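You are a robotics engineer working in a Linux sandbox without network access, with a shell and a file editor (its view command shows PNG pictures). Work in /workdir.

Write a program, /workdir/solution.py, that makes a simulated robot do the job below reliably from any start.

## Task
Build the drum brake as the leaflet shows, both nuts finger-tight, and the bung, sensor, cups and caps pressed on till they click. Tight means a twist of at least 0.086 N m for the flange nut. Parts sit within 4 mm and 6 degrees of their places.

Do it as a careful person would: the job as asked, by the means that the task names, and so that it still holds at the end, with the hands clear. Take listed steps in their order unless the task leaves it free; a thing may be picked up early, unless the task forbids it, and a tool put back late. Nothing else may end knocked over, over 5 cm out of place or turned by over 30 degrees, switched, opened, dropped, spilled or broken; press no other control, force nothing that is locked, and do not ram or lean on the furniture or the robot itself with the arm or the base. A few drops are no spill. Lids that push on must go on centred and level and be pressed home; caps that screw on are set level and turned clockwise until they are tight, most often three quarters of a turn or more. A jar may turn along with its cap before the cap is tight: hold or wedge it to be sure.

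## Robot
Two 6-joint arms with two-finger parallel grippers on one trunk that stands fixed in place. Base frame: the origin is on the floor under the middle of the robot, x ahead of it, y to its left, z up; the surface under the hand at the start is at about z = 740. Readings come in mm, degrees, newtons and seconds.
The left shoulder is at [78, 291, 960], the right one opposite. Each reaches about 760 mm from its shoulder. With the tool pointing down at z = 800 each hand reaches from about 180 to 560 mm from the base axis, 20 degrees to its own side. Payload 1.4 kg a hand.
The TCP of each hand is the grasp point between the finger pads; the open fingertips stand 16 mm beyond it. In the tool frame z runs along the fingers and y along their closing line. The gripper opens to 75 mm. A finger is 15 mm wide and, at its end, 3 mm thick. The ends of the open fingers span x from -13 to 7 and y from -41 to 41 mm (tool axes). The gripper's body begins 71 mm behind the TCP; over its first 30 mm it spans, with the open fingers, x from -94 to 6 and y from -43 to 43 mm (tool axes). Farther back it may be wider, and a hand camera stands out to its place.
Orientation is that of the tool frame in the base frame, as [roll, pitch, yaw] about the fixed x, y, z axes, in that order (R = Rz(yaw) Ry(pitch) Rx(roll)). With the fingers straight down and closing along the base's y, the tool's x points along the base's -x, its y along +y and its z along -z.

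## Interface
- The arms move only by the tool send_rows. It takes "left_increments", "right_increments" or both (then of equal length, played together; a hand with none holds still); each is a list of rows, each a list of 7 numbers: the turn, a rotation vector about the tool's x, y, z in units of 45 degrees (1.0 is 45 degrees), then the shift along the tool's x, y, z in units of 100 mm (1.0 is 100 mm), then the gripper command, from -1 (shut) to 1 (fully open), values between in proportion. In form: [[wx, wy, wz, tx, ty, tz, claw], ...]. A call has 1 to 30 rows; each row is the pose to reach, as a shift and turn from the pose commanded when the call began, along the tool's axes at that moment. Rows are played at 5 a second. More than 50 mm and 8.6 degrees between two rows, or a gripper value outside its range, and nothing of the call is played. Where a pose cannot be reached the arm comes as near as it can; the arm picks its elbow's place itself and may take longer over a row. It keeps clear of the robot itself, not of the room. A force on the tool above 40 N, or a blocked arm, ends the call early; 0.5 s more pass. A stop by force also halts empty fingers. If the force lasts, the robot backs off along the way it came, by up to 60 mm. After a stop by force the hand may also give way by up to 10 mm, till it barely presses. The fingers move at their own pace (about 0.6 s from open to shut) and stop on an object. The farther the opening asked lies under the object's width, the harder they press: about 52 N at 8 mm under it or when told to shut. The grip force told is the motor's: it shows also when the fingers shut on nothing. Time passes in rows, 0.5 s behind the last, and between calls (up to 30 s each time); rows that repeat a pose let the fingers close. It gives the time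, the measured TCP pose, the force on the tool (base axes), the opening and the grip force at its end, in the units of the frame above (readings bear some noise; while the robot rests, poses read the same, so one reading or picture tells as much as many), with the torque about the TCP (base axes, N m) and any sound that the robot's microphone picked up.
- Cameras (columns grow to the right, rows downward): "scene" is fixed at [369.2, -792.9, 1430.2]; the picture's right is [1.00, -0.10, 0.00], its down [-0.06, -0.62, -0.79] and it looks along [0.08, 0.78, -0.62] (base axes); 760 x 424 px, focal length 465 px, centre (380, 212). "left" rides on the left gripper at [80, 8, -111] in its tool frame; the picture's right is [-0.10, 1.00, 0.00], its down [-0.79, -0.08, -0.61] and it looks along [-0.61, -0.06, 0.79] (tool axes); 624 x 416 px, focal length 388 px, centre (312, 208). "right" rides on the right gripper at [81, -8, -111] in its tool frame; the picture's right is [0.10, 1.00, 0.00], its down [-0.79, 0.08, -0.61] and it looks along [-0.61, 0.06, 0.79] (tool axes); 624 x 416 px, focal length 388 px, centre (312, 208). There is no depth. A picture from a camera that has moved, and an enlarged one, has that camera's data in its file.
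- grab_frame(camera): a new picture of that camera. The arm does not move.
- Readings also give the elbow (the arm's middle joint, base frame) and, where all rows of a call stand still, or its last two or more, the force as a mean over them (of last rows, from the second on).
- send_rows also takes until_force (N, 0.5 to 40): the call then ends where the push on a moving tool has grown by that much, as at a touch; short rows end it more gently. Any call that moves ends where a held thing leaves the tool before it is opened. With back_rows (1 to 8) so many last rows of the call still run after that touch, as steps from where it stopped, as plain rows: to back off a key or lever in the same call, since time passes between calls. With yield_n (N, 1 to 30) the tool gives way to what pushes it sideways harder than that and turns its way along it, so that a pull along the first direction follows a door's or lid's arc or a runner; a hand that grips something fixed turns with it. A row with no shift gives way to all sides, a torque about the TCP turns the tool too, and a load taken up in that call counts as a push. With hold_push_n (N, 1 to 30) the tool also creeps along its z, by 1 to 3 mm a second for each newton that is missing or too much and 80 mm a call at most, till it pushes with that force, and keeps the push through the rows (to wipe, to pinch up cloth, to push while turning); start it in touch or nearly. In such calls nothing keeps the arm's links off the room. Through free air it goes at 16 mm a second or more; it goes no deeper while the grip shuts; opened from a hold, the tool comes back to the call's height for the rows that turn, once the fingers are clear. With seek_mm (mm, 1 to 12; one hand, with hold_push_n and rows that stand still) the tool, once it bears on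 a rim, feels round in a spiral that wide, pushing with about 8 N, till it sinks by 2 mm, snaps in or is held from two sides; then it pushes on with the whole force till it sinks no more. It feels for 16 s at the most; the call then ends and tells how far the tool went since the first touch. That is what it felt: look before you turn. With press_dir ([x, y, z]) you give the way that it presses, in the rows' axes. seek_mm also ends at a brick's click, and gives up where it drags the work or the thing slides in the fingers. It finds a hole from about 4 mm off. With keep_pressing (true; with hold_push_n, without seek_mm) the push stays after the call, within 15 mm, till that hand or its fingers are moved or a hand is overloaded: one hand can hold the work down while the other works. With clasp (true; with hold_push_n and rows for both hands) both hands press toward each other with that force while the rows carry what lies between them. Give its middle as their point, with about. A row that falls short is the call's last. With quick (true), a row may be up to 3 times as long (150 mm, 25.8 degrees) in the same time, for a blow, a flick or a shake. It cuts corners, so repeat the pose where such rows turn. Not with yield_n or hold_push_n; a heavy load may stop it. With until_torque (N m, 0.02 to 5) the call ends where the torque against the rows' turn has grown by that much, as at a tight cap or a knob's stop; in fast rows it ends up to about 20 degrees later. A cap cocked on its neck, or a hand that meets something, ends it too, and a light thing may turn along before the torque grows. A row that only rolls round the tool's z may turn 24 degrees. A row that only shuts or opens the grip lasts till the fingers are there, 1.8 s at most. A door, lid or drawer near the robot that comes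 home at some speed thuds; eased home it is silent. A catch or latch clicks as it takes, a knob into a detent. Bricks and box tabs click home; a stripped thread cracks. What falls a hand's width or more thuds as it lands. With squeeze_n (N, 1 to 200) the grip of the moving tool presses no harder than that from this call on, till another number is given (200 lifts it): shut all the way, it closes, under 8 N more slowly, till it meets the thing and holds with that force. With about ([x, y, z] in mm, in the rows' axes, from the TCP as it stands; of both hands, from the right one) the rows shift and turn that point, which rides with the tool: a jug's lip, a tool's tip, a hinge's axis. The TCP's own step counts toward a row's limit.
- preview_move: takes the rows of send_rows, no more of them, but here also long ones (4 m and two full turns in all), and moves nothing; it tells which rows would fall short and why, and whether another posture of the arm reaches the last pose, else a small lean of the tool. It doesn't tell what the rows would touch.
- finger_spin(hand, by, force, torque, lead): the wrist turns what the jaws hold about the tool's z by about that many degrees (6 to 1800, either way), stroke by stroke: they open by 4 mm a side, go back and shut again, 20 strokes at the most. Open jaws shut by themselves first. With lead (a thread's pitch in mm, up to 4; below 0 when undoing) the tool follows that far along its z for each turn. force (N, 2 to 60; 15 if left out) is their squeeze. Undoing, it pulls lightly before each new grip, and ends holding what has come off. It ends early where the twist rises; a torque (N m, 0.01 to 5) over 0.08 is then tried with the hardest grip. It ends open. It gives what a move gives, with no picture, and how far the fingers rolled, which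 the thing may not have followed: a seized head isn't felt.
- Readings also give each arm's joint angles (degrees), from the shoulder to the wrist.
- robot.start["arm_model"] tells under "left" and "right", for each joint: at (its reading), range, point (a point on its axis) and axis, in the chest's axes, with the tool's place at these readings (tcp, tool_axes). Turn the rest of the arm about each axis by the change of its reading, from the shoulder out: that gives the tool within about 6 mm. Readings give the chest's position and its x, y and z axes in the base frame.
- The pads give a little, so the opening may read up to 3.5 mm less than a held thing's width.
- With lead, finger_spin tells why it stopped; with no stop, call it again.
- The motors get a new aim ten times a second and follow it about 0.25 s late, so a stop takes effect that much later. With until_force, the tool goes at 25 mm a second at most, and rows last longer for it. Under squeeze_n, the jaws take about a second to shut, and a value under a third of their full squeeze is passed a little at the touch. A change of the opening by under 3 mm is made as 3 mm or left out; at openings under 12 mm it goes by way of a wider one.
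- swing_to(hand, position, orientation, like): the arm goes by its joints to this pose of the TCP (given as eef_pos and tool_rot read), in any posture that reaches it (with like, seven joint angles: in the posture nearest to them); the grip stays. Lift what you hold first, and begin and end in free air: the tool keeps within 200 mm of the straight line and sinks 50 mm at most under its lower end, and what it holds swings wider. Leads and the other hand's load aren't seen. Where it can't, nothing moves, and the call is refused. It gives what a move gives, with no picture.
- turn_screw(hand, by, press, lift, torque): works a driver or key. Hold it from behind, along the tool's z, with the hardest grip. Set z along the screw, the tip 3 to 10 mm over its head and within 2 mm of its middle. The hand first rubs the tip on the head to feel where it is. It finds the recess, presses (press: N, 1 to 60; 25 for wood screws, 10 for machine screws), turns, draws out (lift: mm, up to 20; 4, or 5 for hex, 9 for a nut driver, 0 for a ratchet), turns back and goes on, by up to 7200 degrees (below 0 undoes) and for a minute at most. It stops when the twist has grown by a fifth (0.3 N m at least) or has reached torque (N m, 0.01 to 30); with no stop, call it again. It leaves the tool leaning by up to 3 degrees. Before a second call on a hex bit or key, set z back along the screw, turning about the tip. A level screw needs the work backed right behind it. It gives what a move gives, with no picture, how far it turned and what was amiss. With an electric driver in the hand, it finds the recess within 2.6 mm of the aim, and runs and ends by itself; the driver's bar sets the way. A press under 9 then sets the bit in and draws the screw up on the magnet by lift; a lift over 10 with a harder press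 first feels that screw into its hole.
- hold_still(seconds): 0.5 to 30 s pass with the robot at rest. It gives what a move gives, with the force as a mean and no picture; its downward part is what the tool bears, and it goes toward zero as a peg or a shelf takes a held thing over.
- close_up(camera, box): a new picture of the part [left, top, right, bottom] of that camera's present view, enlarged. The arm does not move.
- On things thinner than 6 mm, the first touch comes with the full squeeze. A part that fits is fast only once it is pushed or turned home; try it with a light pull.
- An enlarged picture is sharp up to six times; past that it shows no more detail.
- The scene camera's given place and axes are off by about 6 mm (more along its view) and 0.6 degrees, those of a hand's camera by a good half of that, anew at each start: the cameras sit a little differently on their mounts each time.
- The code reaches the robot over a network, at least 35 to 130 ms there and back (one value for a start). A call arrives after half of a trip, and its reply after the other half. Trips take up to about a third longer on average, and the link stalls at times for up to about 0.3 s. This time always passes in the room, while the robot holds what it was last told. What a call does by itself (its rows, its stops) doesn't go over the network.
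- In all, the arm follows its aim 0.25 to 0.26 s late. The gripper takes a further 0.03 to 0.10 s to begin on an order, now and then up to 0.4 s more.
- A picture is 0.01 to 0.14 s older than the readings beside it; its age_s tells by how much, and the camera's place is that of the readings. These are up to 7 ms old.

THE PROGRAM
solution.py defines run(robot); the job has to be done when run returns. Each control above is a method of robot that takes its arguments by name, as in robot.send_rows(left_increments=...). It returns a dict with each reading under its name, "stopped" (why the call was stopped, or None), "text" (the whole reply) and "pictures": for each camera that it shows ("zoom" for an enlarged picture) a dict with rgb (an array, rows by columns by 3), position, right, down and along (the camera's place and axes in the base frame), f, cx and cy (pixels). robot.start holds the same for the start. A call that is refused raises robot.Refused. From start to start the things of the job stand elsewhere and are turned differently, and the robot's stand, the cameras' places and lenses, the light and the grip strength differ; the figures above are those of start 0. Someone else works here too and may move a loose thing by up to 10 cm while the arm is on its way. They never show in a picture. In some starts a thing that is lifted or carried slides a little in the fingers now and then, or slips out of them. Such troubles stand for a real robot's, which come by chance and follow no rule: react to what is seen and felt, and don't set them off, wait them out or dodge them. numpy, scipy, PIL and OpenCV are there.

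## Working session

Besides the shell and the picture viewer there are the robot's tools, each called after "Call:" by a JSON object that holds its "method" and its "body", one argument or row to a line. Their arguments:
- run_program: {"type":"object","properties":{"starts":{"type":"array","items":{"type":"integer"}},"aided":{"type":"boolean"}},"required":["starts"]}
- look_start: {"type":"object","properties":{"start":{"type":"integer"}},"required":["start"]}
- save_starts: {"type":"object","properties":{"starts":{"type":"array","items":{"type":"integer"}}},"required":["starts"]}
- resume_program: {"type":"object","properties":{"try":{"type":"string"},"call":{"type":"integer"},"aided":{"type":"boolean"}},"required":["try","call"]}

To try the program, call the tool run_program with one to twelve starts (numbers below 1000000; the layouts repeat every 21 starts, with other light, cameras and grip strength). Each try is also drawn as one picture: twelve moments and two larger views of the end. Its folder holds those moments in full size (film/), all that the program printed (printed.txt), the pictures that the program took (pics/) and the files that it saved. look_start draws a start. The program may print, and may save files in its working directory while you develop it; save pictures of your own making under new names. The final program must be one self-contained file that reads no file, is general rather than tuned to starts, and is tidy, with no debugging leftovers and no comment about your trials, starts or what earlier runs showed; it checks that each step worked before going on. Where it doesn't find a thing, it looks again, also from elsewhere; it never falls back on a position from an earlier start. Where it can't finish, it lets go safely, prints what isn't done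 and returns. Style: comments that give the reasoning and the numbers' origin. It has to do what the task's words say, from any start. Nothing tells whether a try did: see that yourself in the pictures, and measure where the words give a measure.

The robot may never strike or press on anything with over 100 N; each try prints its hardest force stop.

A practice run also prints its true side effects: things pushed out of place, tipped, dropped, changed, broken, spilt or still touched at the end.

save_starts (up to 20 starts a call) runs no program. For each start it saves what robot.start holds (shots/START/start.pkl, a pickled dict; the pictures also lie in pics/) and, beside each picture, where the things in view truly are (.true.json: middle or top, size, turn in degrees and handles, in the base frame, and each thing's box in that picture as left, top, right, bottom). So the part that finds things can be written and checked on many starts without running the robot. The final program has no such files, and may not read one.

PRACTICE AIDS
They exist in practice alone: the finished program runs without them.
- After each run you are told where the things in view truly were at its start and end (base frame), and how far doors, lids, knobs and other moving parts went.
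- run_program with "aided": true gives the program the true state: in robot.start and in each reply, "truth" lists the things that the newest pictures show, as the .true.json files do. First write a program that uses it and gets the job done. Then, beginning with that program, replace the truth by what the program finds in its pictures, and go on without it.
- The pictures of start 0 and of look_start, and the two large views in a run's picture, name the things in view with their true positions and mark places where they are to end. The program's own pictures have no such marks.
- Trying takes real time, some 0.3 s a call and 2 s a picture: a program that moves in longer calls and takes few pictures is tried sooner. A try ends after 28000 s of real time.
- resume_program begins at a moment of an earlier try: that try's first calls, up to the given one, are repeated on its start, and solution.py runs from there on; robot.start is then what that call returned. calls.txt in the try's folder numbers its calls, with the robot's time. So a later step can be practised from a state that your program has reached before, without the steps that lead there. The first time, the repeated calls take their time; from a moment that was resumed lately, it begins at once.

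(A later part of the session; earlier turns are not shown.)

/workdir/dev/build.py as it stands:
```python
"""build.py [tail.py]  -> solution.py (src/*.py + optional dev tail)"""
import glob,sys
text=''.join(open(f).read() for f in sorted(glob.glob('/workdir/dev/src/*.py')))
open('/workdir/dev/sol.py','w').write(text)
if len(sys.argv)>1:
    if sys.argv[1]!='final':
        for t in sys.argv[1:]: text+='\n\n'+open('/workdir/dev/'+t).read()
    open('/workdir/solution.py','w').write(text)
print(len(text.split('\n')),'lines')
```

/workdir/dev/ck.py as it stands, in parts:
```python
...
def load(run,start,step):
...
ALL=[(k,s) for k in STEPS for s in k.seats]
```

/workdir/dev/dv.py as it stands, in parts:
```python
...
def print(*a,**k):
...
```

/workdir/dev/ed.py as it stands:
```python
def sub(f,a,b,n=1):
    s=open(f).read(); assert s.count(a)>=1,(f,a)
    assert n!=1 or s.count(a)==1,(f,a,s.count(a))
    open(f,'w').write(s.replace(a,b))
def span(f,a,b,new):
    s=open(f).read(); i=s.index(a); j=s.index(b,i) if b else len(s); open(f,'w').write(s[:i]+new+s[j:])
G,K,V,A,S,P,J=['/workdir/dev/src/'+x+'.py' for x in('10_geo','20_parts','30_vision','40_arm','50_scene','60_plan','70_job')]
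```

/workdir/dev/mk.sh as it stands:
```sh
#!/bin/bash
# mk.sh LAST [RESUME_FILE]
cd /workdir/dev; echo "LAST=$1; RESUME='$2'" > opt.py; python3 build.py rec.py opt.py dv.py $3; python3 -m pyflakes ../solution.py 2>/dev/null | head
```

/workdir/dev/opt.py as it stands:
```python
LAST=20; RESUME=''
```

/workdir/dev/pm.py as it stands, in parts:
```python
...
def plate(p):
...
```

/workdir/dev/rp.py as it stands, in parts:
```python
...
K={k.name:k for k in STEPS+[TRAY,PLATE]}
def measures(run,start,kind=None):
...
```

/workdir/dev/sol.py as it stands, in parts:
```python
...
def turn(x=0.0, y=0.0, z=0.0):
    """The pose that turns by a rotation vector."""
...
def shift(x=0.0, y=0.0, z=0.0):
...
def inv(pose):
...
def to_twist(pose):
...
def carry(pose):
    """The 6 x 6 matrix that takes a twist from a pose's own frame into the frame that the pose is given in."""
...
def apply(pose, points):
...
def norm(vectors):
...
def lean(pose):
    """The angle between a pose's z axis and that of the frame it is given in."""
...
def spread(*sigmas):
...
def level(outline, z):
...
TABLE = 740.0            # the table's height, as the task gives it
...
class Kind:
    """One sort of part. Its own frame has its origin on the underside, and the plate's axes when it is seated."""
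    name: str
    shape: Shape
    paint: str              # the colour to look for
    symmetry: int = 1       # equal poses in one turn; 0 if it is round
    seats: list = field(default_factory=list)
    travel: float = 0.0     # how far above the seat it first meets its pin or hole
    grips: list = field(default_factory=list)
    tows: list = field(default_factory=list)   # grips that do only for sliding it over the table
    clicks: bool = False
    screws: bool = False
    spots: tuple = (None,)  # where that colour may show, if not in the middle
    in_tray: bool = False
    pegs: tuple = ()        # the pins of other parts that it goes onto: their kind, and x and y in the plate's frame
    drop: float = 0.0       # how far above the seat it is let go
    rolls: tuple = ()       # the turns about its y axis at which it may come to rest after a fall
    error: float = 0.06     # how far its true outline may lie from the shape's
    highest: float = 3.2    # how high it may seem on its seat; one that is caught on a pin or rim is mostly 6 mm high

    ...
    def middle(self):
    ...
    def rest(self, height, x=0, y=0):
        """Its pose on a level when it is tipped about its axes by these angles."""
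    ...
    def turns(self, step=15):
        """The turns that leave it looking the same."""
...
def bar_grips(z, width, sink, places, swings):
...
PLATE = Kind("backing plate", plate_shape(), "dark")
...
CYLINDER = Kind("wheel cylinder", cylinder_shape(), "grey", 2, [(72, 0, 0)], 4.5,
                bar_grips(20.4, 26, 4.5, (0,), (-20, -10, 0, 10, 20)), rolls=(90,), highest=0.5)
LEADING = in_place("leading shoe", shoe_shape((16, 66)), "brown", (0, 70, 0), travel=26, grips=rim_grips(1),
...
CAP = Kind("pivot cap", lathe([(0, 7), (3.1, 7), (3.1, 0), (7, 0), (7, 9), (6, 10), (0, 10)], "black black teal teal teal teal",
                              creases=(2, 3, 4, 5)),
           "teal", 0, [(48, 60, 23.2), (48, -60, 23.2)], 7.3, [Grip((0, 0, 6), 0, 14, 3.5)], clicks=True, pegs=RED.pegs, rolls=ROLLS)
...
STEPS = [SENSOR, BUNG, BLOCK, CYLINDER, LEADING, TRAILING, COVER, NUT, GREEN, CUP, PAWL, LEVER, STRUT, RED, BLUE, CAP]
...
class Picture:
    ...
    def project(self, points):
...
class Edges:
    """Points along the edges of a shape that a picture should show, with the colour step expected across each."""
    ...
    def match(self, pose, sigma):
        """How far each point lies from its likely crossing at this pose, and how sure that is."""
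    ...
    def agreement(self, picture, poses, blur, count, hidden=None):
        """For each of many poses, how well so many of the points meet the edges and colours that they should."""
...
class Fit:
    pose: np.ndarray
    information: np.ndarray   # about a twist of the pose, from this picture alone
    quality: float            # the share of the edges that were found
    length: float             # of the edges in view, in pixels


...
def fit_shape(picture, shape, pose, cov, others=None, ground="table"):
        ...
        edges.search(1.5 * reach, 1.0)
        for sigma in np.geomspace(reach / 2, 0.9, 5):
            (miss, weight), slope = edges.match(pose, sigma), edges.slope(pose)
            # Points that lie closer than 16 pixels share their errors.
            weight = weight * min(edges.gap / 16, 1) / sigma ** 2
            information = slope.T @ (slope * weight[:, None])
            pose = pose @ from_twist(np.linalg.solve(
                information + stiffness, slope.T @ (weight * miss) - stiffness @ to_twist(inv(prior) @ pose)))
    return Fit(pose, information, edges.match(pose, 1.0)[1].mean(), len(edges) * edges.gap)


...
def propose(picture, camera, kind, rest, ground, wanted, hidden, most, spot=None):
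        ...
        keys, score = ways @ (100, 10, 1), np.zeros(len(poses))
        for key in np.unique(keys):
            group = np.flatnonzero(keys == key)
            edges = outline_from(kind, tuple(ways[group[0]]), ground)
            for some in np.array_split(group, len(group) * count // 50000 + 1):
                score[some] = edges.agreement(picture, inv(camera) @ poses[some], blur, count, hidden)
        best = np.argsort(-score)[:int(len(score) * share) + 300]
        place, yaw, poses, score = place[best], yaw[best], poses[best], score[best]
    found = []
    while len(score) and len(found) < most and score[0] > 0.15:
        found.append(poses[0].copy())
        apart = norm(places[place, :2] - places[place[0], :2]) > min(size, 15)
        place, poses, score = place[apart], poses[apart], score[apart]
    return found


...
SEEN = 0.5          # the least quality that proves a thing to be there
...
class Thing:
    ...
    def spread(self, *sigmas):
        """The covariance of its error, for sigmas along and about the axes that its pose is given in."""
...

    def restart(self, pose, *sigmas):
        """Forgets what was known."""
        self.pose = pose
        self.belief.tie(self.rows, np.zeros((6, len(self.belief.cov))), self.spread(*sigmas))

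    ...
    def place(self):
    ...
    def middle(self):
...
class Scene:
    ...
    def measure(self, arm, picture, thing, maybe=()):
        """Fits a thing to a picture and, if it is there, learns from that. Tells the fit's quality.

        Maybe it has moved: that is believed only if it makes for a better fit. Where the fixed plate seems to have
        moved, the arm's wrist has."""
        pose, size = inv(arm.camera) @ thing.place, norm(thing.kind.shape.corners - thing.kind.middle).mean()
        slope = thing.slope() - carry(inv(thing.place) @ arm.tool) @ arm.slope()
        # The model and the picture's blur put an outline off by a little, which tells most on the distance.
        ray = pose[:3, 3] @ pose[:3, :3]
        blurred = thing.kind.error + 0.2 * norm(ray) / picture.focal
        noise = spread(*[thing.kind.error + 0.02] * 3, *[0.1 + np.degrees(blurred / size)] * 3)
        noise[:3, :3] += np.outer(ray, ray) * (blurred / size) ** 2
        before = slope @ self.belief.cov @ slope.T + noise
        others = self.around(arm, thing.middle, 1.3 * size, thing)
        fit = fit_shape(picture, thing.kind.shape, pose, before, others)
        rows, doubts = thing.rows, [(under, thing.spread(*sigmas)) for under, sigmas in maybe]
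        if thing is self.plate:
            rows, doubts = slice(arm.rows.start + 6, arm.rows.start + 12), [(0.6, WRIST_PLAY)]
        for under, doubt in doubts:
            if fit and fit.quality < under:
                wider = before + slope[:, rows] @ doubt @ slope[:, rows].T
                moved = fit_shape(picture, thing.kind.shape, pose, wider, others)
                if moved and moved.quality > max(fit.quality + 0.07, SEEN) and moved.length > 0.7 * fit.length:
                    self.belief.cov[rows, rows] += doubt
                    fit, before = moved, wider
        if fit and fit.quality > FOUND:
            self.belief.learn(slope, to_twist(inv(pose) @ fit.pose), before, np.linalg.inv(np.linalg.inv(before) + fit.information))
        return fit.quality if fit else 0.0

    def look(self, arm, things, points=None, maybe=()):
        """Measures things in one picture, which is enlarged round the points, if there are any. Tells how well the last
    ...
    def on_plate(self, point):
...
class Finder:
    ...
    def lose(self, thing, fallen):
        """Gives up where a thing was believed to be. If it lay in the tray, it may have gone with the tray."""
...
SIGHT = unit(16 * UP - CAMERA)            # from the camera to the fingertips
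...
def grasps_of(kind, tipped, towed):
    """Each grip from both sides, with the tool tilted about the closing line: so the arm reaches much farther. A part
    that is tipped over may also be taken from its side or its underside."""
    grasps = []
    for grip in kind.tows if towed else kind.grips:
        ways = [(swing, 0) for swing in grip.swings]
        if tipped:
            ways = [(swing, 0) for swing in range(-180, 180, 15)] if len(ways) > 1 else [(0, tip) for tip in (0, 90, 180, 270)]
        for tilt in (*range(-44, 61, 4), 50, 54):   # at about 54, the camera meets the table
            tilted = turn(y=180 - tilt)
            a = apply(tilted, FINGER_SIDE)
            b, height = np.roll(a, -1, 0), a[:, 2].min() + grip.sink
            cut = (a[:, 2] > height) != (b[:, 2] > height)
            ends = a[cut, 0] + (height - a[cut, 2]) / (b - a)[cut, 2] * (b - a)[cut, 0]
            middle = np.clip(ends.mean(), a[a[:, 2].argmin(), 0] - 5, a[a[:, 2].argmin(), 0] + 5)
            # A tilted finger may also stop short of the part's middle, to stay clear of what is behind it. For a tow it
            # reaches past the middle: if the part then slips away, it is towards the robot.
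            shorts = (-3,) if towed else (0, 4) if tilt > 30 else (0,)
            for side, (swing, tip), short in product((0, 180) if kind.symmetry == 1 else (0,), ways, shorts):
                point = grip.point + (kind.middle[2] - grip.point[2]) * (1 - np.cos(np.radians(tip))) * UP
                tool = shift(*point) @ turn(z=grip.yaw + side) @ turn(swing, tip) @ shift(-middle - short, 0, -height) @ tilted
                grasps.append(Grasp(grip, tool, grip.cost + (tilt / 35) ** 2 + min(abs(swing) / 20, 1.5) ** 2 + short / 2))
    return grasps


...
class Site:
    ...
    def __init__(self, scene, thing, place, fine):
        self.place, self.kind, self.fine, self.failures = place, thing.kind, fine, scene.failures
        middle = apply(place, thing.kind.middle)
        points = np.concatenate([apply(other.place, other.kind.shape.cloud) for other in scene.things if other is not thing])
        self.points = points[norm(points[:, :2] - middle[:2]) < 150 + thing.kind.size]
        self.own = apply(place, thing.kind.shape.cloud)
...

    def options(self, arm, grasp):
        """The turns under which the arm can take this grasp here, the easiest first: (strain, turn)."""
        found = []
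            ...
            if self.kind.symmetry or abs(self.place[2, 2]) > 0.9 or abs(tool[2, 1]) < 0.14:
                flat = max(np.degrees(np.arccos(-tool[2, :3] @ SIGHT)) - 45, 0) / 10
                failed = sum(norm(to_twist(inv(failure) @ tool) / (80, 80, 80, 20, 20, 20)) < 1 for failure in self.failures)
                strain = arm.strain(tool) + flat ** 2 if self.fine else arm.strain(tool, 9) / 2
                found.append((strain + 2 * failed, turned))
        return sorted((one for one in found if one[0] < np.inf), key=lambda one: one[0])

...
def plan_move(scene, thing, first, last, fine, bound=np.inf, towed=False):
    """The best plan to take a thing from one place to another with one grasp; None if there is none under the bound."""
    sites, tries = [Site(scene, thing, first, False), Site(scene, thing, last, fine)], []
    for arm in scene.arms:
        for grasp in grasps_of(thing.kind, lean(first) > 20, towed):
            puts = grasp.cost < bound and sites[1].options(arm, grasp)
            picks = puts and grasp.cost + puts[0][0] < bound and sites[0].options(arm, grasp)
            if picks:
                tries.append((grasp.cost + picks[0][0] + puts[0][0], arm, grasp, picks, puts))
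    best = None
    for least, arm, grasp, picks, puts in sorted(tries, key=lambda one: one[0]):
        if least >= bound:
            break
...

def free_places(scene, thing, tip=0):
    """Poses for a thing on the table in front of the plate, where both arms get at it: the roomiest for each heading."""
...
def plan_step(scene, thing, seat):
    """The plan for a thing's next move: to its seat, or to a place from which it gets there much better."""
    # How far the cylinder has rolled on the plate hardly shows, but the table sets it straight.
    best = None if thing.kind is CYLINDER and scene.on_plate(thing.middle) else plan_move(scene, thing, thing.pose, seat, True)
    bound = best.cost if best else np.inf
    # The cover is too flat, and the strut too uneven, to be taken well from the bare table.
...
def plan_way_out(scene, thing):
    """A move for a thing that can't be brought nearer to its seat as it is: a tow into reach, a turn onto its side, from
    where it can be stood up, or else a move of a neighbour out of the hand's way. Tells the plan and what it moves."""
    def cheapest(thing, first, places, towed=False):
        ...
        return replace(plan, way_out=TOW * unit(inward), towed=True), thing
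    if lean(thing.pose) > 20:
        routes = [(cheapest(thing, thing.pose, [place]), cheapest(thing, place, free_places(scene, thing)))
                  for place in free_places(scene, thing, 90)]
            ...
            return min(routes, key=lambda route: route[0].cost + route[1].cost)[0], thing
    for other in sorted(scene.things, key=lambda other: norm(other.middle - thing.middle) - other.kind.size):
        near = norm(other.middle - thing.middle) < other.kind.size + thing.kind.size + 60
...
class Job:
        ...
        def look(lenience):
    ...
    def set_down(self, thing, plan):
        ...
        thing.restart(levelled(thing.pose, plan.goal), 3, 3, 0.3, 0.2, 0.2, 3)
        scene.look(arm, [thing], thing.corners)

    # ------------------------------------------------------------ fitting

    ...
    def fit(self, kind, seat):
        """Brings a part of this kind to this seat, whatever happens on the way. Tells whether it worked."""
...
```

View /workdir/v/a.png

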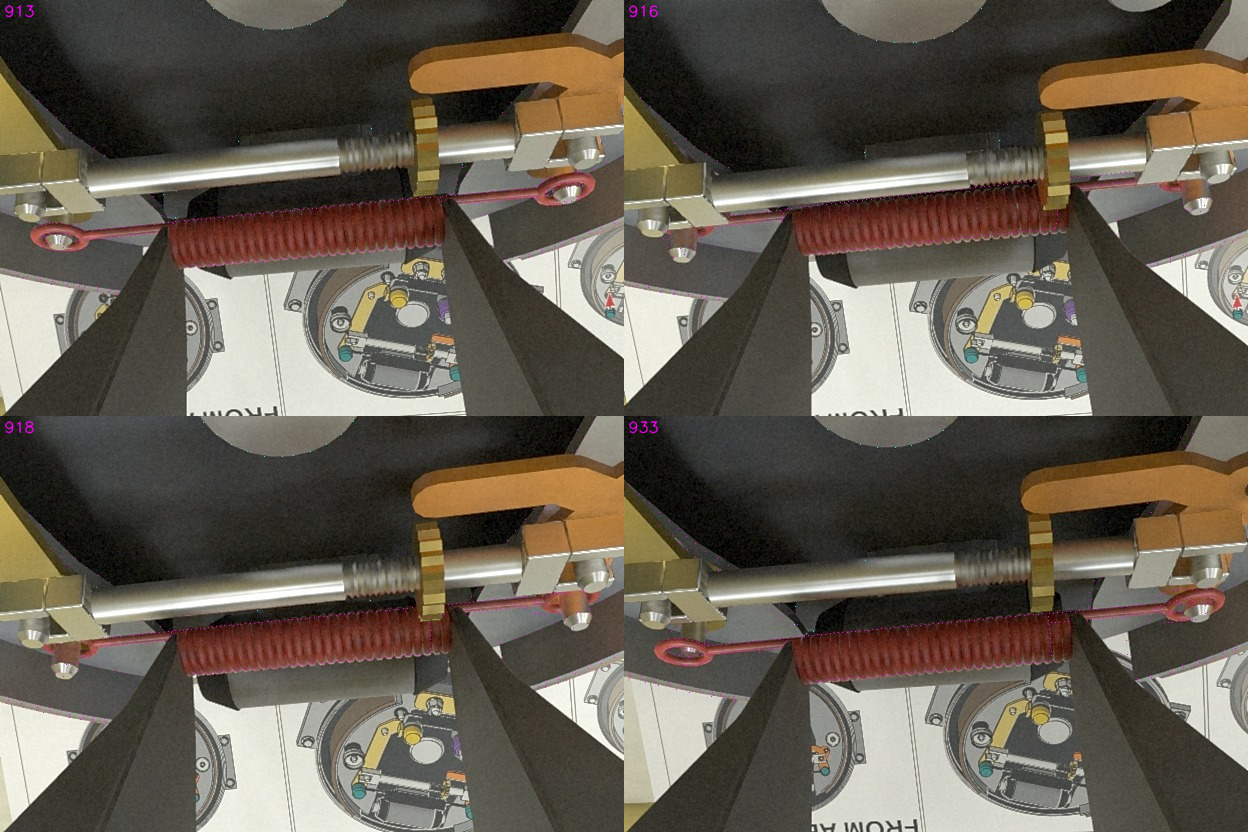

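```bash
cd /workdir/dev; sleep 420; cat /tmp/mv1.log; ls -la /tmp/meas_44_*; free -m | head -2
```

```text
red spring: it doesn't go onto its seat
The brake is built.
622 measures
sensor: something is in the fingers' way
bung: it has slipped out of the fingers
bung: it isn't where it was seen
The brake is built.
576 measures
pawl: it isn't where it was seen
handbrake lever: it has slipped out of the fingers
red spring: it has slipped out of the fingers
The brake is built.
588 measures
-rw-r--r-- 1 agent agent 2917211 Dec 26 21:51 /tmp/meas_44_21.pkl
-rw-r--r-- 1 agent agent 2973789 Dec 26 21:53 /tmp/meas_44_33.pkl
-rw-r--r-- 1 agent agent 3188752 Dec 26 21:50 /tmp/meas_44_38.pkl
               total        used        free      shared  buff/cache   available
Mem:            3984        1612        1755          13         899        2372
```

```bash
cd /workdir/dev; cat > mv2.py <<'EOF'
from rp import *
import sys,os
for s in map(int,sys.argv[1:]):
    M=pickle.load(open('/tmp/meas_44_%d.pkl'%s,'rb'))
    for m in M:
        f=m['fits']
        if len(f)<2 or m['kind']=='backing plate': continue
        cur=f[0]
        for x in f[1:]:
            if x['q']>max(cur['q']+.07,.5) and x['len']>.7*cur['len']:
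                T=inv(m['mount']@cur['pose'])  # tool->part
                d=to_twist(inv(cur['pose'])@x['pose']); R=(m['mount']@cur['pose'])[:3,:3]
                k=K[m['kind']]; mid=R@(apply(inv(cur['pose'])@x['pose'],k.middle)-k.middle)
                if m['held'] and (norm(mid)>1.5 or norm(d[3:])>4):
                    print(s,m['n'],m['kind'][-8:].rjust(8),'q %.2f>%.2f'%(cur['q'],x['q']),'ag %.2f>%.2f'%(cur['ag'],x['ag']),'len %4.0f>%4.0f'%(cur['len'],x['len']),'d',np.round(mid,1),np.round(R@d[3:]).astype(int))
                cur=x
EOF
python3 mv2.py 21 33 38
```

```text
21 842 n spring q 0.54>0.64 ag 0.24>0.41 len  390> 453 d [ 5.3 -1.2 -8. ] [ 0  3 -3]
21 844 n spring q 0.53>0.63 ag 0.15>0.24 len  345> 398 d [-0.3  0.2 -2.3] [-1 -9  0]
21 846 n spring q 0.56>0.65 ag 0.19>0.28 len  392> 459 d [ 3.8 -1.  -6.3] [-2  1 -8]
21 1008 ke lever q 0.19>0.66 ag -0.08>0.58 len 1934>2022 d [-1.5  0.5 -1. ] [1 7 1]
21 1011 ke lever q 0.15>0.70 ag -0.10>0.65 len 1754>1819 d [-1.6  0.6 -1.4] [1 8 1]
21 1181 ivot cap q 0.42>0.59 ag -0.04>0.01 len  318> 374 d [ -2.1   1.6 -11.2] [-9 -2  4]
33 174 cylinder q 0.60>0.67 ag 0.49>0.57 len 1441>1401 d [-0.   0.3  0.1] [-5  0  2]
33 225 ing shoe q 0.57>0.73 ag 0.41>0.60 len 2096>2095 d [ 1.3 -0.1  0.8] [1 1 1]
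33 1196 ivot cap q 0.42>0.66 ag -0.20>0.06 len  372> 362 d [-7.7 -0.4 -1.9] [ 5 21 -4]
33 1215 ivot cap q 0.52>0.62 ag 0.01>0.10 len  406> 420 d [-0.9 -0.1  1.3] [ 2 -3  3]
33 1219 ivot cap q 0.40>0.64 ag -0.14>0.19 len  328> 242 d [-6.6 -0.9  0.5] [-5 21  3]
38 916 d spring q 0.51>0.60 ag 0.12>0.29 len  852> 850 d [ 1.7 -2.9 -1.3] [-1 -4 -2]
38 918 d spring q 0.48>0.58 ag 0.17>0.23 len 1002> 985 d [-2.9 -1.1  3.6] [-3  4 -1]
38 1120 ivot cap q 0.53>0.69 ag -0.10>-0.00 len  304> 262 d [-5.3 -1.2 -1.5] [-3 13  3]
```

```bash
cd /workdir/dev; cat > mv3.py <<'EOF'
from rp import *
import sys,os
D={}
for s in map(int,sys.argv[1:]):
    for m in pickle.load(open('/tmp/meas_44_%d.pkl'%s,'rb')):
        if m['fits']:
            k=K[m['kind']]; p=apply(m['camera']@m['pose'],k.middle); on=norm(p[:2]-(535,40))<115
            D.setdefault((m['kind'],m['held'],bool(on)),[]).append((m['fits'][0]['q'],m['fits'][0]['ag'],m['fits'][0]['len']))
for k in [k.name for k in STEPS]:
    print(k[-12:].rjust(12),*['| %s n%3d q %.2f %.2f ag %5.2f %.2f'%(t,len(a),*np.percentile(a[:,0],(10,50)),*np.percentile(a[:,1],(10,50))) for t,key in (('held/tab',(k,True,False)),('held/pl',(k,True,True)),('free/pl',(k,False,True))) for a in [np.array(D.get(key,[(0,0,0)]))]])
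EOF
sleep 300; cat /tmp/mv1.log | grep measures; python3 mv3.py $(ls /tmp/meas_44_* | sed 's/.*_//;s/.pkl//')
```

```text
622 measures
576 measures
588 measures
529 measures
489 measures
      sensor | held/tab n  9 q 0.70 0.74 ag  0.42 0.49 | held/pl n 27 q 0.67 0.71 ag  0.41 0.50 | free/pl n  5 q 0.70 0.72 ag  0.54 0.55
        bung | held/tab n  9 q 0.70 0.74 ag  0.27 0.38 | held/pl n 38 q 0.54 0.69 ag  0.14 0.41 | free/pl n 16 q 0.66 0.76 ag  0.60 0.78
anchor block | held/tab n  5 q 0.79 0.81 ag  0.64 0.66 | held/pl n 29 q 0.75 0.79 ag  0.46 0.59 | free/pl n  5 q 0.78 0.79 ag  0.60 0.66
eel cylinder | held/tab n  5 q 0.63 0.74 ag  0.50 0.61 | held/pl n 34 q 0.67 0.71 ag  0.44 0.50 | free/pl n  5 q 0.75 0.78 ag  0.62 0.67
leading shoe | held/tab n  5 q 0.76 0.78 ag  0.65 0.74 | held/pl n 37 q 0.76 0.79 ag  0.65 0.77 | free/pl n180 q 0.66 0.74 ag  0.38 0.48
railing shoe | held/tab n  5 q 0.67 0.70 ag  0.49 0.54 | held/pl n 29 q 0.67 0.69 ag  0.53 0.60 | free/pl n185 q 0.61 0.71 ag  0.24 0.41
 cover plate | held/tab n  5 q 0.73 0.75 ag  0.48 0.51 | held/pl n 37 q 0.68 0.73 ag  0.48 0.55 | free/pl n  5 q 0.79 0.80 ag  0.69 0.72
  flange nut | held/tab n 16 q 0.63 0.69 ag  0.49 0.58 | held/pl n 54 q 0.66 0.71 ag  0.39 0.47 | free/pl n114 q 0.67 0.71 ag  0.44 0.51
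-down spring | held/tab n 18 q 0.64 0.73 ag  0.39 0.50 | held/pl n 57 q 0.63 0.70 ag  0.24 0.48 | free/pl n 12 q 0.68 0.74 ag  0.67 0.69
  spring cup | held/tab n 20 q 0.66 0.72 ag  0.47 0.62 | held/pl n 43 q 0.71 0.75 ag  0.46 0.74 | free/pl n 10 q 0.70 0.75 ag  0.47 0.76
        pawl | held/tab n 15 q 0.68 0.72 ag  0.49 0.58 | held/pl n 37 q 0.69 0.73 ag  0.56 0.61 | free/pl n 37 q 0.70 0.74 ag  0.50 0.65
dbrake lever | held/tab n 14 q 0.69 0.73 ag  0.69 0.74 | held/pl n 39 q 0.60 0.69 ag  0.48 0.58 | free/pl n 37 q 0.71 0.76 ag  0.39 0.47
       strut | held/tab n  5 q 0.74 0.76 ag  0.63 0.67 | held/pl n 27 q 0.73 0.75 ag  0.53 0.58 | free/pl n  5 q 0.76 0.77 ag  0.62 0.63
  red spring | held/tab n 18 q 0.63 0.71 ag  0.47 0.65 | held/pl n 60 q 0.52 0.55 ag  0.20 0.25 | free/pl n  5 q 0.64 0.65 ag  0.42 0.49
 blue spring | held/tab n  7 q 0.77 0.80 ag  0.70 0.77 | held/pl n 33 q 0.57 0.65 ag  0.36 0.41 | free/pl n  5 q 0.58 0.62 ag  0.48 0.49
   pivot cap | held/tab n 10 q 0.75 0.78 ag  0.54 0.56 | held/pl n 53 q 0.46 0.67 ag -0.09 0.22 | free/pl n 10 q 0.30 0.44 ag  0.15 0.30
```

```bash
cd /workdir/dev; cat > cp1.py <<'EOF'
from rp import *
import sys
ims=[]
for s in (21,33):
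    ms=[m for m in measures(44,s,'pivot cap') if m['fits']]
    for m in [ms[1],ms[2],ms[4],ms[-1]]:
        pic=m['pic']; c=pic.project(apply(m['pose'],CAP.middle)).astype(int); h=int(12*pic.focal/norm(m['pose'][:3,3])); sc=320/(2*h)
        x0,y0=max(c[0]-h,0),max(c[1]-h,0)
        img=cv2.resize((255*(pic.rgb[y0:y0+2*h,x0:x0+2*h]/255.)**.6).astype(np.uint8),None,fx=sc,fy=sc,interpolation=cv2.INTER_CUBIC)
        e=Edges(pic,CAP.shape,m['pose'],m['around'],120)
        for x,y in ((e.pixels-(x0,y0)+.5)*sc-.5).astype(int): cv2.circle(img,(x,y),1,(255,0,255),-1)
        o=np.zeros((320,320,3),np.uint8); o[:img.shape[0],:img.shape[1]]=img[:320,:320]; ims.append(o)
cv2.imwrite('../v/a.png',np.vstack([np.hstack(ims[:4]),np.hstack(ims[4:])])[...,::-1])
EOF
python3 cp1.py
```

```text
(no output)
```

View /workdir/v/a.png

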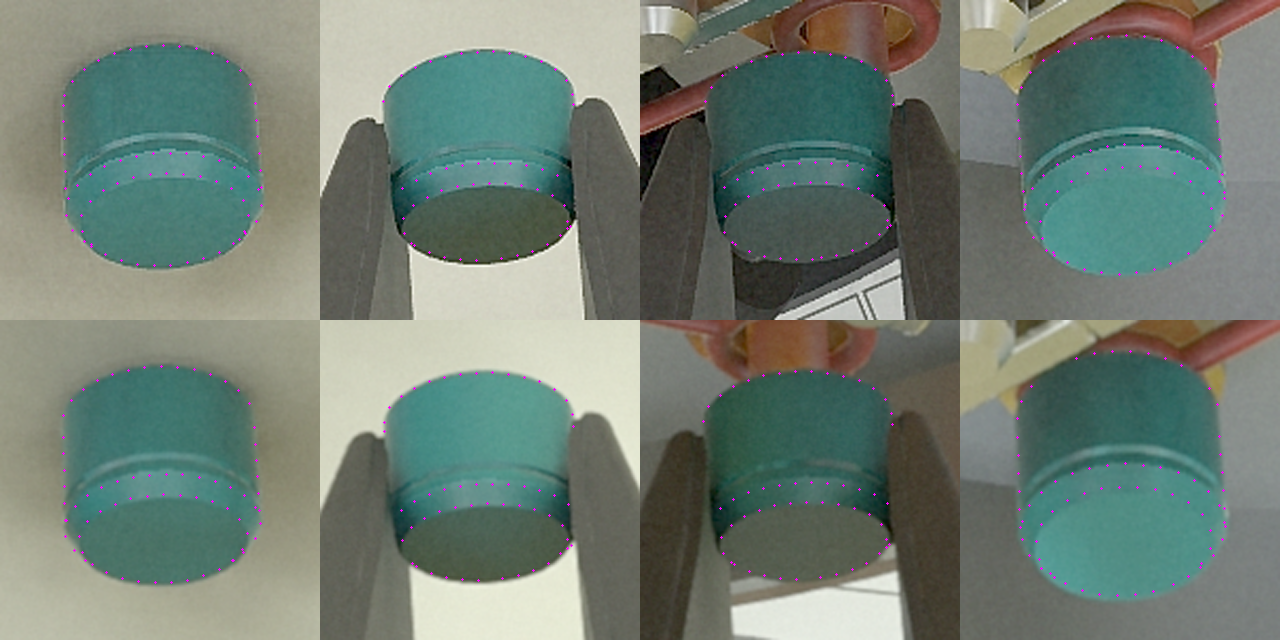

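```bash
cd /workdir/dev; cat > mv4.py <<'EOF'
from rp import *
import sys,os
for s in map(int,sys.argv[1:]):
    M=pickle.load(open('/tmp/meas_44_%d.pkl'%s,'rb'))
    for m in M:
        f=m['fits']
        if len(f)<2 or m['kind']=='backing plate': continue
        cur=f[0]; k=K[m['kind']]
        for x in f[1:]:
            if x['q']>max(cur['q']+.07,.5) and x['len']>.7*cur['len']:
                far=norm(apply(x['pose']-cur['pose'],k.shape.corners)).mean()
                if x['q']-cur['q']<.07+min(.025*far,.3):
                    print(s,m['n'],'held' if m['held'] else 'free',m['kind'][-8:].rjust(8),'q %.2f>%.2f'%(cur['q'],x['q']),'ag %.2f>%.2f'%(cur['ag'],x['ag']),'far %.1f'%far,'REJ' if x['ag']<.45 else '')
                elif x['ag']<.45: print(s,m['n'],'held' if m['held'] else 'free',m['kind'][-8:].rjust(8),'q %.2f>%.2f'%(cur['q'],x['q']),'ag %.2f>%.2f'%(cur['ag'],x['ag']),'far %.1f'%far,'kept')
                cur=x
EOF
sleep 240; cat /tmp/mv1.log | grep -c measures; python3 mv4.py $(ls /tmp/meas_44_* | sed 's/.*_//;s/.pkl//')
```

```text
6
21 842 held n spring q 0.54>0.64 ag 0.24>0.41 far 9.7 REJ
21 844 held n spring q 0.53>0.63 ag 0.15>0.24 far 2.6 REJ
21 846 held n spring q 0.56>0.65 ag 0.19>0.28 far 7.5 REJ
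21 1181 held ivot cap q 0.42>0.59 ag -0.04>0.01 far 11.5 REJ
33 174 held cylinder q 0.60>0.67 ag 0.49>0.57 far 0.9 
33 1196 held ivot cap q 0.42>0.66 ag -0.20>0.06 far 8.4 REJ
33 1199 free ivot cap q 0.26>0.66 ag 0.17>0.42 far 2.7 kept
33 1215 held ivot cap q 0.52>0.62 ag 0.01>0.10 far 1.6 REJ
33 1219 held ivot cap q 0.40>0.64 ag -0.14>0.19 far 7.3 REJ
33 1222 free ivot cap q 0.34>0.63 ag 0.16>0.43 far 2.8 kept
38 137 held     bung q 0.58>0.67 ag 0.16>0.21 far 0.9 REJ
38 916 held d spring q 0.51>0.60 ag 0.12>0.29 far 3.9 REJ
38 918 held d spring q 0.48>0.58 ag 0.17>0.23 far 5.1 REJ
38 1038 held d spring q 0.53>0.60 ag 0.13>0.32 far 2.3 REJ
38 1120 held ivot cap q 0.53>0.69 ag -0.10>-0.00 far 5.9 REJ
39 966 held ivot cap q 0.46>0.58 ag -0.12>0.10 far 7.8 REJ
39 969 free ivot cap q 0.31>0.51 ag 0.16>0.17 far 6.6 REJ
39 989 held ivot cap q 0.54>0.62 ag 0.07>0.15 far 6.7 REJ
39 992 held ivot cap q 0.26>0.72 ag -0.13>0.22 far 10.6 kept
39 1003 held ivot cap q 0.53>0.61 ag -0.04>0.11 far 6.4 REJ
40 841 free    strut q 0.67>0.79 ag 0.43>0.53 far 5.1 
40 970 held ivot cap q 0.42>0.61 ag -0.22>0.17 far 8.2 REJ
40 973 free ivot cap q 0.27>0.68 ag 0.02>0.36 far 3.3 kept
44 943 held ivot cap q 0.43>0.52 ag -0.14>0.09 far 8.9 REJ
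44 946 free ivot cap q 0.40>0.65 ag 0.06>0.36 far 6.7 kept
```

```bash
cd /workdir/dev; sed -e "s/or m\['kind'\]=='backing plate'/or m['kind']!='backing plate'/" mv4.py > mv5.py; python3 mv5.py $(ls /tmp/meas_44_* | sed 's/.*_//;s/.pkl//') | head -50
```

```text
21 1032 free ng plate q 0.49>0.61 ag 0.25>0.49 far 2.6 
38 936 free ng plate q 0.44>0.51 ag 0.14>0.10 far 1.1 REJ
44 958 free ng plate q 0.48>0.57 ag 0.00>0.00 far 1.9 REJ
45 883 free ng plate q 0.46>0.56 ag 0.32>0.26 far 4.6 REJ
```

```bash
cd /workdir/dev; python3 - <<'EOF'
from ed import *
sub(V,'''    length: float             # of the edges in view, in pixels
''','''    edges: Edges

    def beats(self, other):
        """Whether it proves that the thing isn't where the other fit has it. A scrap of an outline fits in many places:
        the farther off, the better it has to fit, unless the colours agree as well."""
        edges, far = self.edges, norm(apply(self.pose - other.pose, self.edges.points)).mean()
        doubtful = edges.agreement(edges.picture, self.pose[None], 1.0, 200)[0] < 0.45
        return (self.quality > other.quality + 0.07 + doubtful * min(far / 40, 0.3)
                and len(edges) * edges.gap > 0.7 * len(other.edges) * other.edges.gap)
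''')
sub(V,'''edges.match(pose, 1.0)[1].mean(), len(edges) * edges.gap)''','''edges.match(pose, 1.0)[1].mean(), edges)''')
sub(S,'''                if moved and moved.quality > max(fit.quality + 0.07, SEEN) and moved.length > 0.7 * fit.length:''','''                if moved and moved.quality > SEEN and moved.beats(fit):''')
sub(S,'''        rows, doubts = thing.rows, [(under, thing.spread(*sigmas)) for under, sigmas in maybe]''','''        rows, doubts = thing.rows, [(under, thing.leeway(*sigmas)) for under, sigmas in maybe]''')
sub(S,'''    def restart(self, pose, *sigmas):''','''    def leeway(self, *sigmas):
        """The same for a move. In the fingers, it turns about their tips, and hardly shifts along their closing line."""
        at_tips = carry(inv(self.pose) @ shift(z=12))
        return at_tips @ spread(*np.multiply(sigmas, (1, 0.15, 1, 1, 1, 1))) @ at_tips.T if self.holder else self.spread(*sigmas)

    def restart(self, pose, *sigmas):''')
EOF
grep -n "\.length" src/*.py; python3 chk.py | grep -v "unused local\|unused def __"; cat /tmp/mv1.log | grep -c measures; grep -n "DROP" *.py | head -5
```

```text
7
lg.py:12:    if v or re.search(r'=====|plan|PRINT|FOUND|CONFIRM|LOOKED|PUSH|DROP|TEXT|STOP|Error|OFF|wriggle',l): print(l[:260 if 'TEXT' in l else 170])
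```

```bash
cd /workdir/dev; python3 - <<'EOF'
from ed import *
sub(K,'''    tows: list = field(default_factory=list)   # grips that do only for sliding it over the table
''','''    tows: list = field(default_factory=list)   # grips that do only for sliding it over the table
    rights: list = field(default_factory=list)   # grips for when it has tipped over, if they are other ones
''')
sub(K,'''                bar_grips(20.4, 26, 4.5, (0,), (-20, -10, 0, 10, 20)), rolls=(90,), highest=0.5)''','''                bar_grips(20.4, 26, 4.5, (0,), (-20, -10, 0, 10, 20)), rolls=(90, 135, 180), highest=0.5,
                rights=bar_grips(20.4, 26, 3, (-23, 23), range(-180, 180, 10)))   # beside the foot''')
sub(P,'''    for grip in kind.tows if towed else kind.grips:
        ways = [(swing, 0) for swing in grip.swings]
        if tipped:
            ways = [(swing, 0) for swing in range(-180, 180, 15)] if len(ways) > 1 else [(0, tip) for tip in (0, 90, 180, 270)]
''','''    for grip in kind.tows if towed else tipped and kind.rights or kind.grips:
        ways = [(swing, 0) for swing in grip.swings]
        if tipped and not kind.rights:
            ways = [(swing, 0) for swing in range(-180, 180, 15)] if len(ways) > 1 else [(0, tip) for tip in (0, 90, 180, 270)]
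''')
sub(P,'''    # How far the cylinder has rolled on the plate hardly shows, but the table sets it straight.
    best = None if thing.kind is CYLINDER and scene.on_plate(thing.middle) else plan_move(scene, thing, thing.pose, seat, True)
''','''    # How far the cylinder has rolled after a fall hardly shows, but the table sets it straight.
    rolled = thing.kind is CYLINDER and (scene.on_plate(thing.middle) or lean(thing.pose) > 20)
    best = None if rolled else plan_move(scene, thing, thing.pose, seat, True)
''')
span(P,'''    if lean(thing.pose) > 20:
        routes''','''    for other in sorted(scene.things''','''    def with_next(plan):
        second = cheapest(thing, plan.goal, free_places(scene, thing))
        return plan.cost + (second.cost if second else 50)

    # From the smaller of these angles it falls upright by itself.
    for tip in [tip for tip in (20, 45, 90, 135) if tip < lean(thing.pose) - 30]:
        plans = list(filter(None, (cheapest(thing, thing.pose, [place]) for place in free_places(scene, thing, tip))))
        if plans:
            return min(plans, key=with_next if tip == 90 else lambda plan: plan.cost), thing
''')
sub(P,'''a tow into reach, a turn onto its side, from
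    where it can be stood up, or else a move of a neighbour out of the hand's way. Tells the plan and what it moves."""''','''a tow into reach, a turn part of the way
    to upright, or else a move of a neighbour out of the hand's way. Tells the plan and what it moves."""''')
sub(J,'''        scene.look(arm, [thing], thing.corners)

    # ------------------------------------------------------------ fitting''','''        if lean(plan.goal) > 10:   # it may have rolled on
            self.finder.lose(thing, True)
        else:
            scene.look(arm, [thing], thing.corners)

    # ------------------------------------------------------------ fitting''')
EOF
python3 chk.py | grep -v "unused local\|unused def __"; cat /tmp/mv1.log | grep -c measures; python3 build.py
cat > h2.py <<'EOF'
from ck import *
import time
names=sys.argv[3].split(',')
for step in map(int,names):
  k,seat=ALL[step]
  for tip in map(int,sys.argv[4].split(',')):
    for (x,y,yaw) in ((400,-150,30),(450,260,120)):
        job=load(int(sys.argv[1]),int(sys.argv[2]),step); sc=job.scene; P=sc.plate.pose
        t=[t for t in sc.things if t.kind is k and not t.seat][0]
        sc.things=[o for o in sc.things if o is t or o.seat or o.kind is PLATE or norm(o.middle[:2]-(x,y))>90+o.kind.size]
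        t.pose=shift(x,y)@turn(z=yaw)@k.rest(TABLE,y=tip); goal=P@shift(*seat)@shift(z=k.drop)
        t0=time.process_time(); p=plan_step(sc,t,goal); how='step'
        if not p: p,o=plan_way_out(sc,t); how='out' if o is t else 'other'
        print(k.name,tip,yaw,how,'NONE' if not p else '%s c%.1f to lean %.0f w%.0f %s'%(p.arm.side,p.cost,lean(p.goal),p.grasp.grip.width,'seat' if p.goal is goal else ''),'%.0fs'%(time.process_time()-t0),flush=True)
EOF
OMP_NUM_THREADS=1 timeout 550 python3 h2.py 44 40 3 90,135,180
```

```text
8
2187 lines
wheel cylinder 90 30 out right c4.6 to lean 20 w26  47s
wheel cylinder 90 120 out left c4.3 to lean 20 w26  48s
wheel cylinder 135 30 out right c4.4 to lean 90 w26  300s
wheel cylinder 135 120 out left c6.6 to lean 45 w26  46s
```

```bash
cd /workdir/dev; python3 - <<'EOF'
from ed import *
span(P,'''        found = []
        for turned in self.kind.turns():''','''                flat = max(''','''        found = []
        for turned, tool in self.tools(grasp):
''')
sub(P,'''                flat = max(np.degrees(np.arccos(-tool[2, :3] @ SIGHT)) - 45, 0) / 10
                failed = sum(norm(to_twist(inv(failure) @ tool) / (80, 80, 80, 20, 20, 20)) < 1 for failure in self.failures)
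                strain = arm.strain(tool) + flat ** 2 if self.fine else arm.strain(tool, 9) / 2
                found.append((strain + 2 * failed, turned))
''','''            flat = max(np.degrees(np.arccos(-tool[2, :3] @ SIGHT)) - 45, 0) / 10
            failed = sum(norm(to_twist(inv(failure) @ tool) / (80, 80, 80, 20, 20, 20)) < 1 for failure in self.failures)
            strain = arm.strain(tool) + flat ** 2 if self.fine else arm.strain(tool, 9) / 2
            found.append((strain + 2 * failed, turned))
''')
sub(P,'''    def options(self, arm, grasp):''','''    def tools(self, grasp):
        """The turns of the part's frame under which a grasp comes from above, each with the tool's pose. A round part
        that lies on its side is taken with the closing line about level."""
        tools = self.place @ self.turns @ grasp.tool
        steepest = 0.77 if self.kind.symmetry or abs(self.place[2, 2]) > 0.9 else 0.14
        good = (tools[:, 2, 2] < -0.45) & (np.abs(tools[:, 2, 1]) < steepest)
        return list(zip(self.turns[good], tools[good]))

    def options(self, arm, grasp):''')
sub(P,'''        middle = apply(place, thing.kind.middle)
        points = np.concatenate''','''        self.turns, middle = np.array(thing.kind.turns()), apply(place, thing.kind.middle)
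        points = np.concatenate''')
sub(P,'''    for arm in scene.arms:
        for grasp in grasps_of(thing.kind, lean(first) > 20, towed):
            puts = grasp.cost < bound and sites[1].options(arm, grasp)
            picks = puts and grasp.cost + puts[0][0] < bound and sites[0].options(arm, grasp)
            if picks:
                tries.append((grasp.cost + picks[0][0] + puts[0][0], arm, grasp, picks, puts))
''','''    for grasp in grasps_of(thing.kind, lean(first) > 20, towed):
        for arm in scene.arms if grasp.cost < bound and all(site.tools(grasp) for site in sites) else ():
            puts = sites[1].options(arm, grasp)
            picks = puts and grasp.cost + puts[0][0] < bound and sites[0].options(arm, grasp)
            if picks:
                tries.append((grasp.cost + picks[0][0] + puts[0][0], arm, grasp, picks, puts))
''')
EOF
python3 chk.py | grep -v "unused local\|unused def __"; cat /tmp/mv1.log | grep -c measures; python3 build.py; OMP_NUM_THREADS=1 timeout 550 python3 -m cProfile -s cumtime h2.py 44 40 3 90,180 | head -40 | cut -c1-150
```

```text
9
2192 lines
wheel cylinder 90 30 out right c4.6 to lean 20 w26  9s
wheel cylinder 90 120 out left c4.3 to lean 20 w26  14s
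wheel cylinder 180 30 out right c4.3 to lean 135 w26  14s
wheel cylinder 180 120 out left c4.1 to lean 135 w26  16s
         19505426 function calls (19363131 primitive calls) in 58.595 seconds

   Ordered by: cumulative time

   ncalls  tottime  percall  cumtime  percall filename:lineno(function)
    388/1    0.008    0.000   58.597   58.597 {built-in method builtins.exec}
        1    0.001    0.001   58.597   58.597 h2.py:1(<module>)
      120    0.380    0.003   53.613    0.447 sol.py:1679(plan_move)
199250/71604    0.047    0.000   36.725    0.001 {built-in method builtins.min}
        4    0.000    0.000   36.543    9.136 sol.py:1749(plan_way_out)
       90    0.001    0.000   36.542    0.406 sol.py:1766(<genexpr>)
       80    0.001    0.000   33.342    0.417 sol.py:1752(cheapest)
      160    0.015    0.000   33.341    0.208 sol.py:1753(<genexpr>)
    10715   10.801    0.001   27.186    0.003 sol.py:1536(clearance)
     2717    0.051    0.000   22.256    0.008 sol.py:1640(best)
        4    0.004    0.001   21.127    5.282 sol.py:1720(plan_step)
    82822    0.741    0.000   20.204    0.000 sol.py:1623(options)
   111979    0.398    0.000   18.315    0.000 sol.py:939(strain)
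  1057097   14.825    0.000   14.825    0.000 {method 'reduce' of 'numpy.ufunc' objects}
   111979    1.392    0.000   14.162    0.000 sol.py:930(stance_for)
      858    0.061    0.000   14.024    0.016 sol.py:1645(easiest)
    64290    0.046    0.000   13.034    0.000 {method 'all' of 'numpy.ndarray' objects}
    78304    0.026    0.000   13.011    0.000 _methods.py:66(_all)
     5148    0.009    0.000   11.582    0.002 sol.py:1651(<genexpr>)
       92    0.014    0.000    5.679    0.062 sol.py:1671(opening)
     2208    0.004    0.000    5.660    0.003 sol.py:1675(<genexpr>)
   470458    4.725    0.000    4.725    0.000 sol.py:1615(tools)
   285818    0.122    0.000    4.109    0.000 {built-in method builtins.all}
      114    0.171    0.002    4.035    0.035 sol.py:1703(free_places)
   672336    0.207    0.000    4.035    0.000 sol.py:1683(<genexpr>)
   111979    1.841    0.000    3.896    0.000 sol.py:802(stance_of)
   223958    2.298    0.000    3.481    0.000 sol.py:819(joints_of)
   190781    1.952    0.000    2.804    0.000 _index_tricks_impl.py:344(__getitem__)
   223958    1.301    0.000    2.725    0.000 sol.py:837(lead_along)
   568220    1.044    0.000    2.493    0.000 sol.py:74(norm)
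    14000    2.204    0.000    2.435    0.000 _kdtree.py:363(query)
```

```bash
cd /workdir/dev; echo "Arm.clicked=Arm.popped=False" >> dv.py; grep ckpt ../runs/044_start35/log.txt | sed -n 3,5p; grep ckpt ../runs/044_start40/log.txt | sed -n 13,15p;  cat /tmp/mv1.log | grep -c measures; f=$(ls ../runs/044_start35/ck_* | sed -n 4p); echo $f; ./mk.sh 4 /workdir/runs/044_start35/$(basename $f)
```

```text
#### ckpt call 114 step 2 t 271.7 cpu 94 rss 283
#### ckpt call 136 step 3 t 310.7 cpu 97 rss 283
#### ckpt call 731 step 12 t 1319.1 cpu 194 rss 285
#### ckpt call 755 step 13 t 1358.2 cpu 197 rss 285
#### ckpt call 807 step 14 t 1440.7 cpu 207 rss 285
10
../runs/044_start35/ck_136.pkl
2304 lines
```

Call:
{"method": "resume_program", "body": {
  "try": "044_start35",
  "call": 136
}}

```text
start 35: the program ran to its end; ended at 360 s after 28 calls; force stops 0; side effects: none; picture: runs/045_start35/film.png
truly, at the start (base frame, mm): wheel cylinder middle [407.0, 170.0, 757.0], turned -105.0 degrees; anchor block middle [357.0, 337.0, 749.0], turned -127.0 degrees; anchor cover plate middle [450.0, 384.0, 754.0], turned -78.0 degrees; leading brake shoe middle [560.0, 181.0, 756.0], turned -117.0 degrees; green hold-down spring middle [466.0, -185.0, 747.0], turned -97.0 degrees; trailing brake shoe middle [527.0, -114.0, 756.0], turned -84.0 degrees; green hold-down spring middle [593.0, -356.0, 747.0], turned -115.0 degrees; handbrake lever middle [596.0, 415.0, 760.0], turned 12.0 degrees; adjuster pawl middle [562.0, 410.0, 760.0], turned 12.0 degrees; adjuster strut middle [501.0, 394.0, 757.0], turned -78.0 degrees; red return spring middle [652.0, -297.0, 746.0], turned -106.0 degrees; spring cup middle [381.0, -267.0, 744.0],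 turned -85.0 degrees; teal pivot cap middle [324.0, -104.0, 745.0], turned -103.0 degrees; flange nut middle [424.0, 94.0, 746.0], turned -113.0 degrees; spring cup middle [331.0, -257.0, 744.0], turned -118.0 degrees; flange nut middle [385.0, -67.0, 746.0], turned -58.0 degrees
truly, at the end (base frame, mm): wheel cylinder middle [607.0, 40.0, 785.0], turned -90.0 degrees; anchor block middle [457.0, 40.0, 777.0], turned 91.0 degrees; anchor cover plate middle [450.0, 384.0, 754.0], turned -78.0 degrees; leading brake shoe middle [560.0, 181.0, 756.0], turned -117.0 degrees; green hold-down spring middle [466.0, -185.0, 747.0], turned -97.0 degrees; trailing brake shoe middle [527.0, -114.0, 756.0], turned -84.0 degrees; green hold-down spring middle [593.0, -356.0, 747.0], turned -115.0 degrees; handbrake lever middle [596.0, 415.0, 760.0], turned 12.0 degrees; adjuster pawl middle [562.0, 410.0, 760.0], turned 12.0 degrees; adjuster strut middle [501.0, 394.0, 757.0], turned -78.0 degrees; red return spring middle [652.0, -297.0, 746.0], turned -106.0 degrees; blue return spring middle [585.0, -230.0, 746.0], turned -66.0 degrees; spring cup middle [381.0, -267.0, 744.0], turned -85.0 degrees; teal pivot cap middle [324.0, -104.0, 745.0], turned -103.0 degrees; flange nut middle [424.0, 94.0, 746.0], turned -113.0 degrees; spring cup middle [331.0, -257.0, 744.0], turned -118.0 degrees
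```

```bash
cd /workdir/dev; python3 lg.py 45 35 | cut -c1-150;  python3 mv4.py 35 45 48 49 | cut -c1-100; ./mk.sh 20
```

```text
===== 3 wheel cylinder
plan wheel cylinder [409.0 166.7 740.0] 164 0 left cost 3.6 lean 25 w26 in 0 out 0 (array([16.9, -19.2, 79.9]), array([23.9, -8.7, 108.5])) (46, 46)
 OFF [-5.6 3.1 16.7 1.3 1.6 -0.1]
 OFF [1.3 3.6 5.9 0.8 -0.1 0.1]
150 wriggle l by [-2.1 -2.5 -6.4] miss [1.4 -0.3 2.7] 0.7 f[-1.9 0.4 1.4] w25.1
 OFF [1.2 0.2 3.4 -0.5 -0.5 0.1]
 OFF [0.5 0.4 13.0 -0.0 0.1 0.0]
155 wriggle l by [-1.8 0.2 -13.5] miss [0.3 0.1 0.3] 0.1 f[-0.5 0.3 0.1] w25.1
 OFF [-0.9 0.4 -0.0 -0.1 0.0 -0.1]
158 wriggle l by [0.8 -0.4 -2.4] miss [-0.9 -0.6 1.5] 0.4 f[-5.8 2.0 0.1] w25.1
 OFF [-1.0 -0.0 -0.2 0.4 0.2 -0.2]
 OFF [-1.0 -0.0 -0.1 0.4 0.2 -0.2]
 OFF [-0.0 -0.3 -0.5 0.6 -0.8 -0.1]
===== True [array([-0.0, -0.3, -0.5, 0.6, -0.8, -0.1])]
45 83 held     bung q 0.57>0.65 ag 0.11>0.15 far 2.5 REJ
45 544 held n spring q 0.68>0.76 ag 0.48>0.53 far 1.0 
45 829 held ivot cap q 0.57>0.71 ag -0.03>0.21 far 7.6 REJ
45 832 held ivot cap q 0.25>0.55 ag -0.27>0.02 far 15.1 REJ
45 905 held ivot cap q 0.55>0.73 ag 0.06>0.15 far 7.3 REJ
45 908 held ivot cap q 0.39>0.76 ag -0.18>0.17 far 12.8 kept
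45 910 held ivot cap q 0.53>0.71 ag -0.01>0.32 far 6.4 REJ
45 913 held ivot cap q 0.40>0.54 ag -0.04>0.01 far 16.3 REJ
45 913 held ivot cap q 0.54>0.71 ag 0.01>0.19 far 9.6 REJ
48 91 held     bung q 0.54>0.63 ag 0.01>0.06 far 2.5 REJ
48 1136 held ivot cap q 0.43>0.70 ag -0.13>-0.02 far 5.6 kept
48 1139 free ivot cap q 0.46>0.62 ag 0.25>0.36 far 1.4 kept
2304 lines
```

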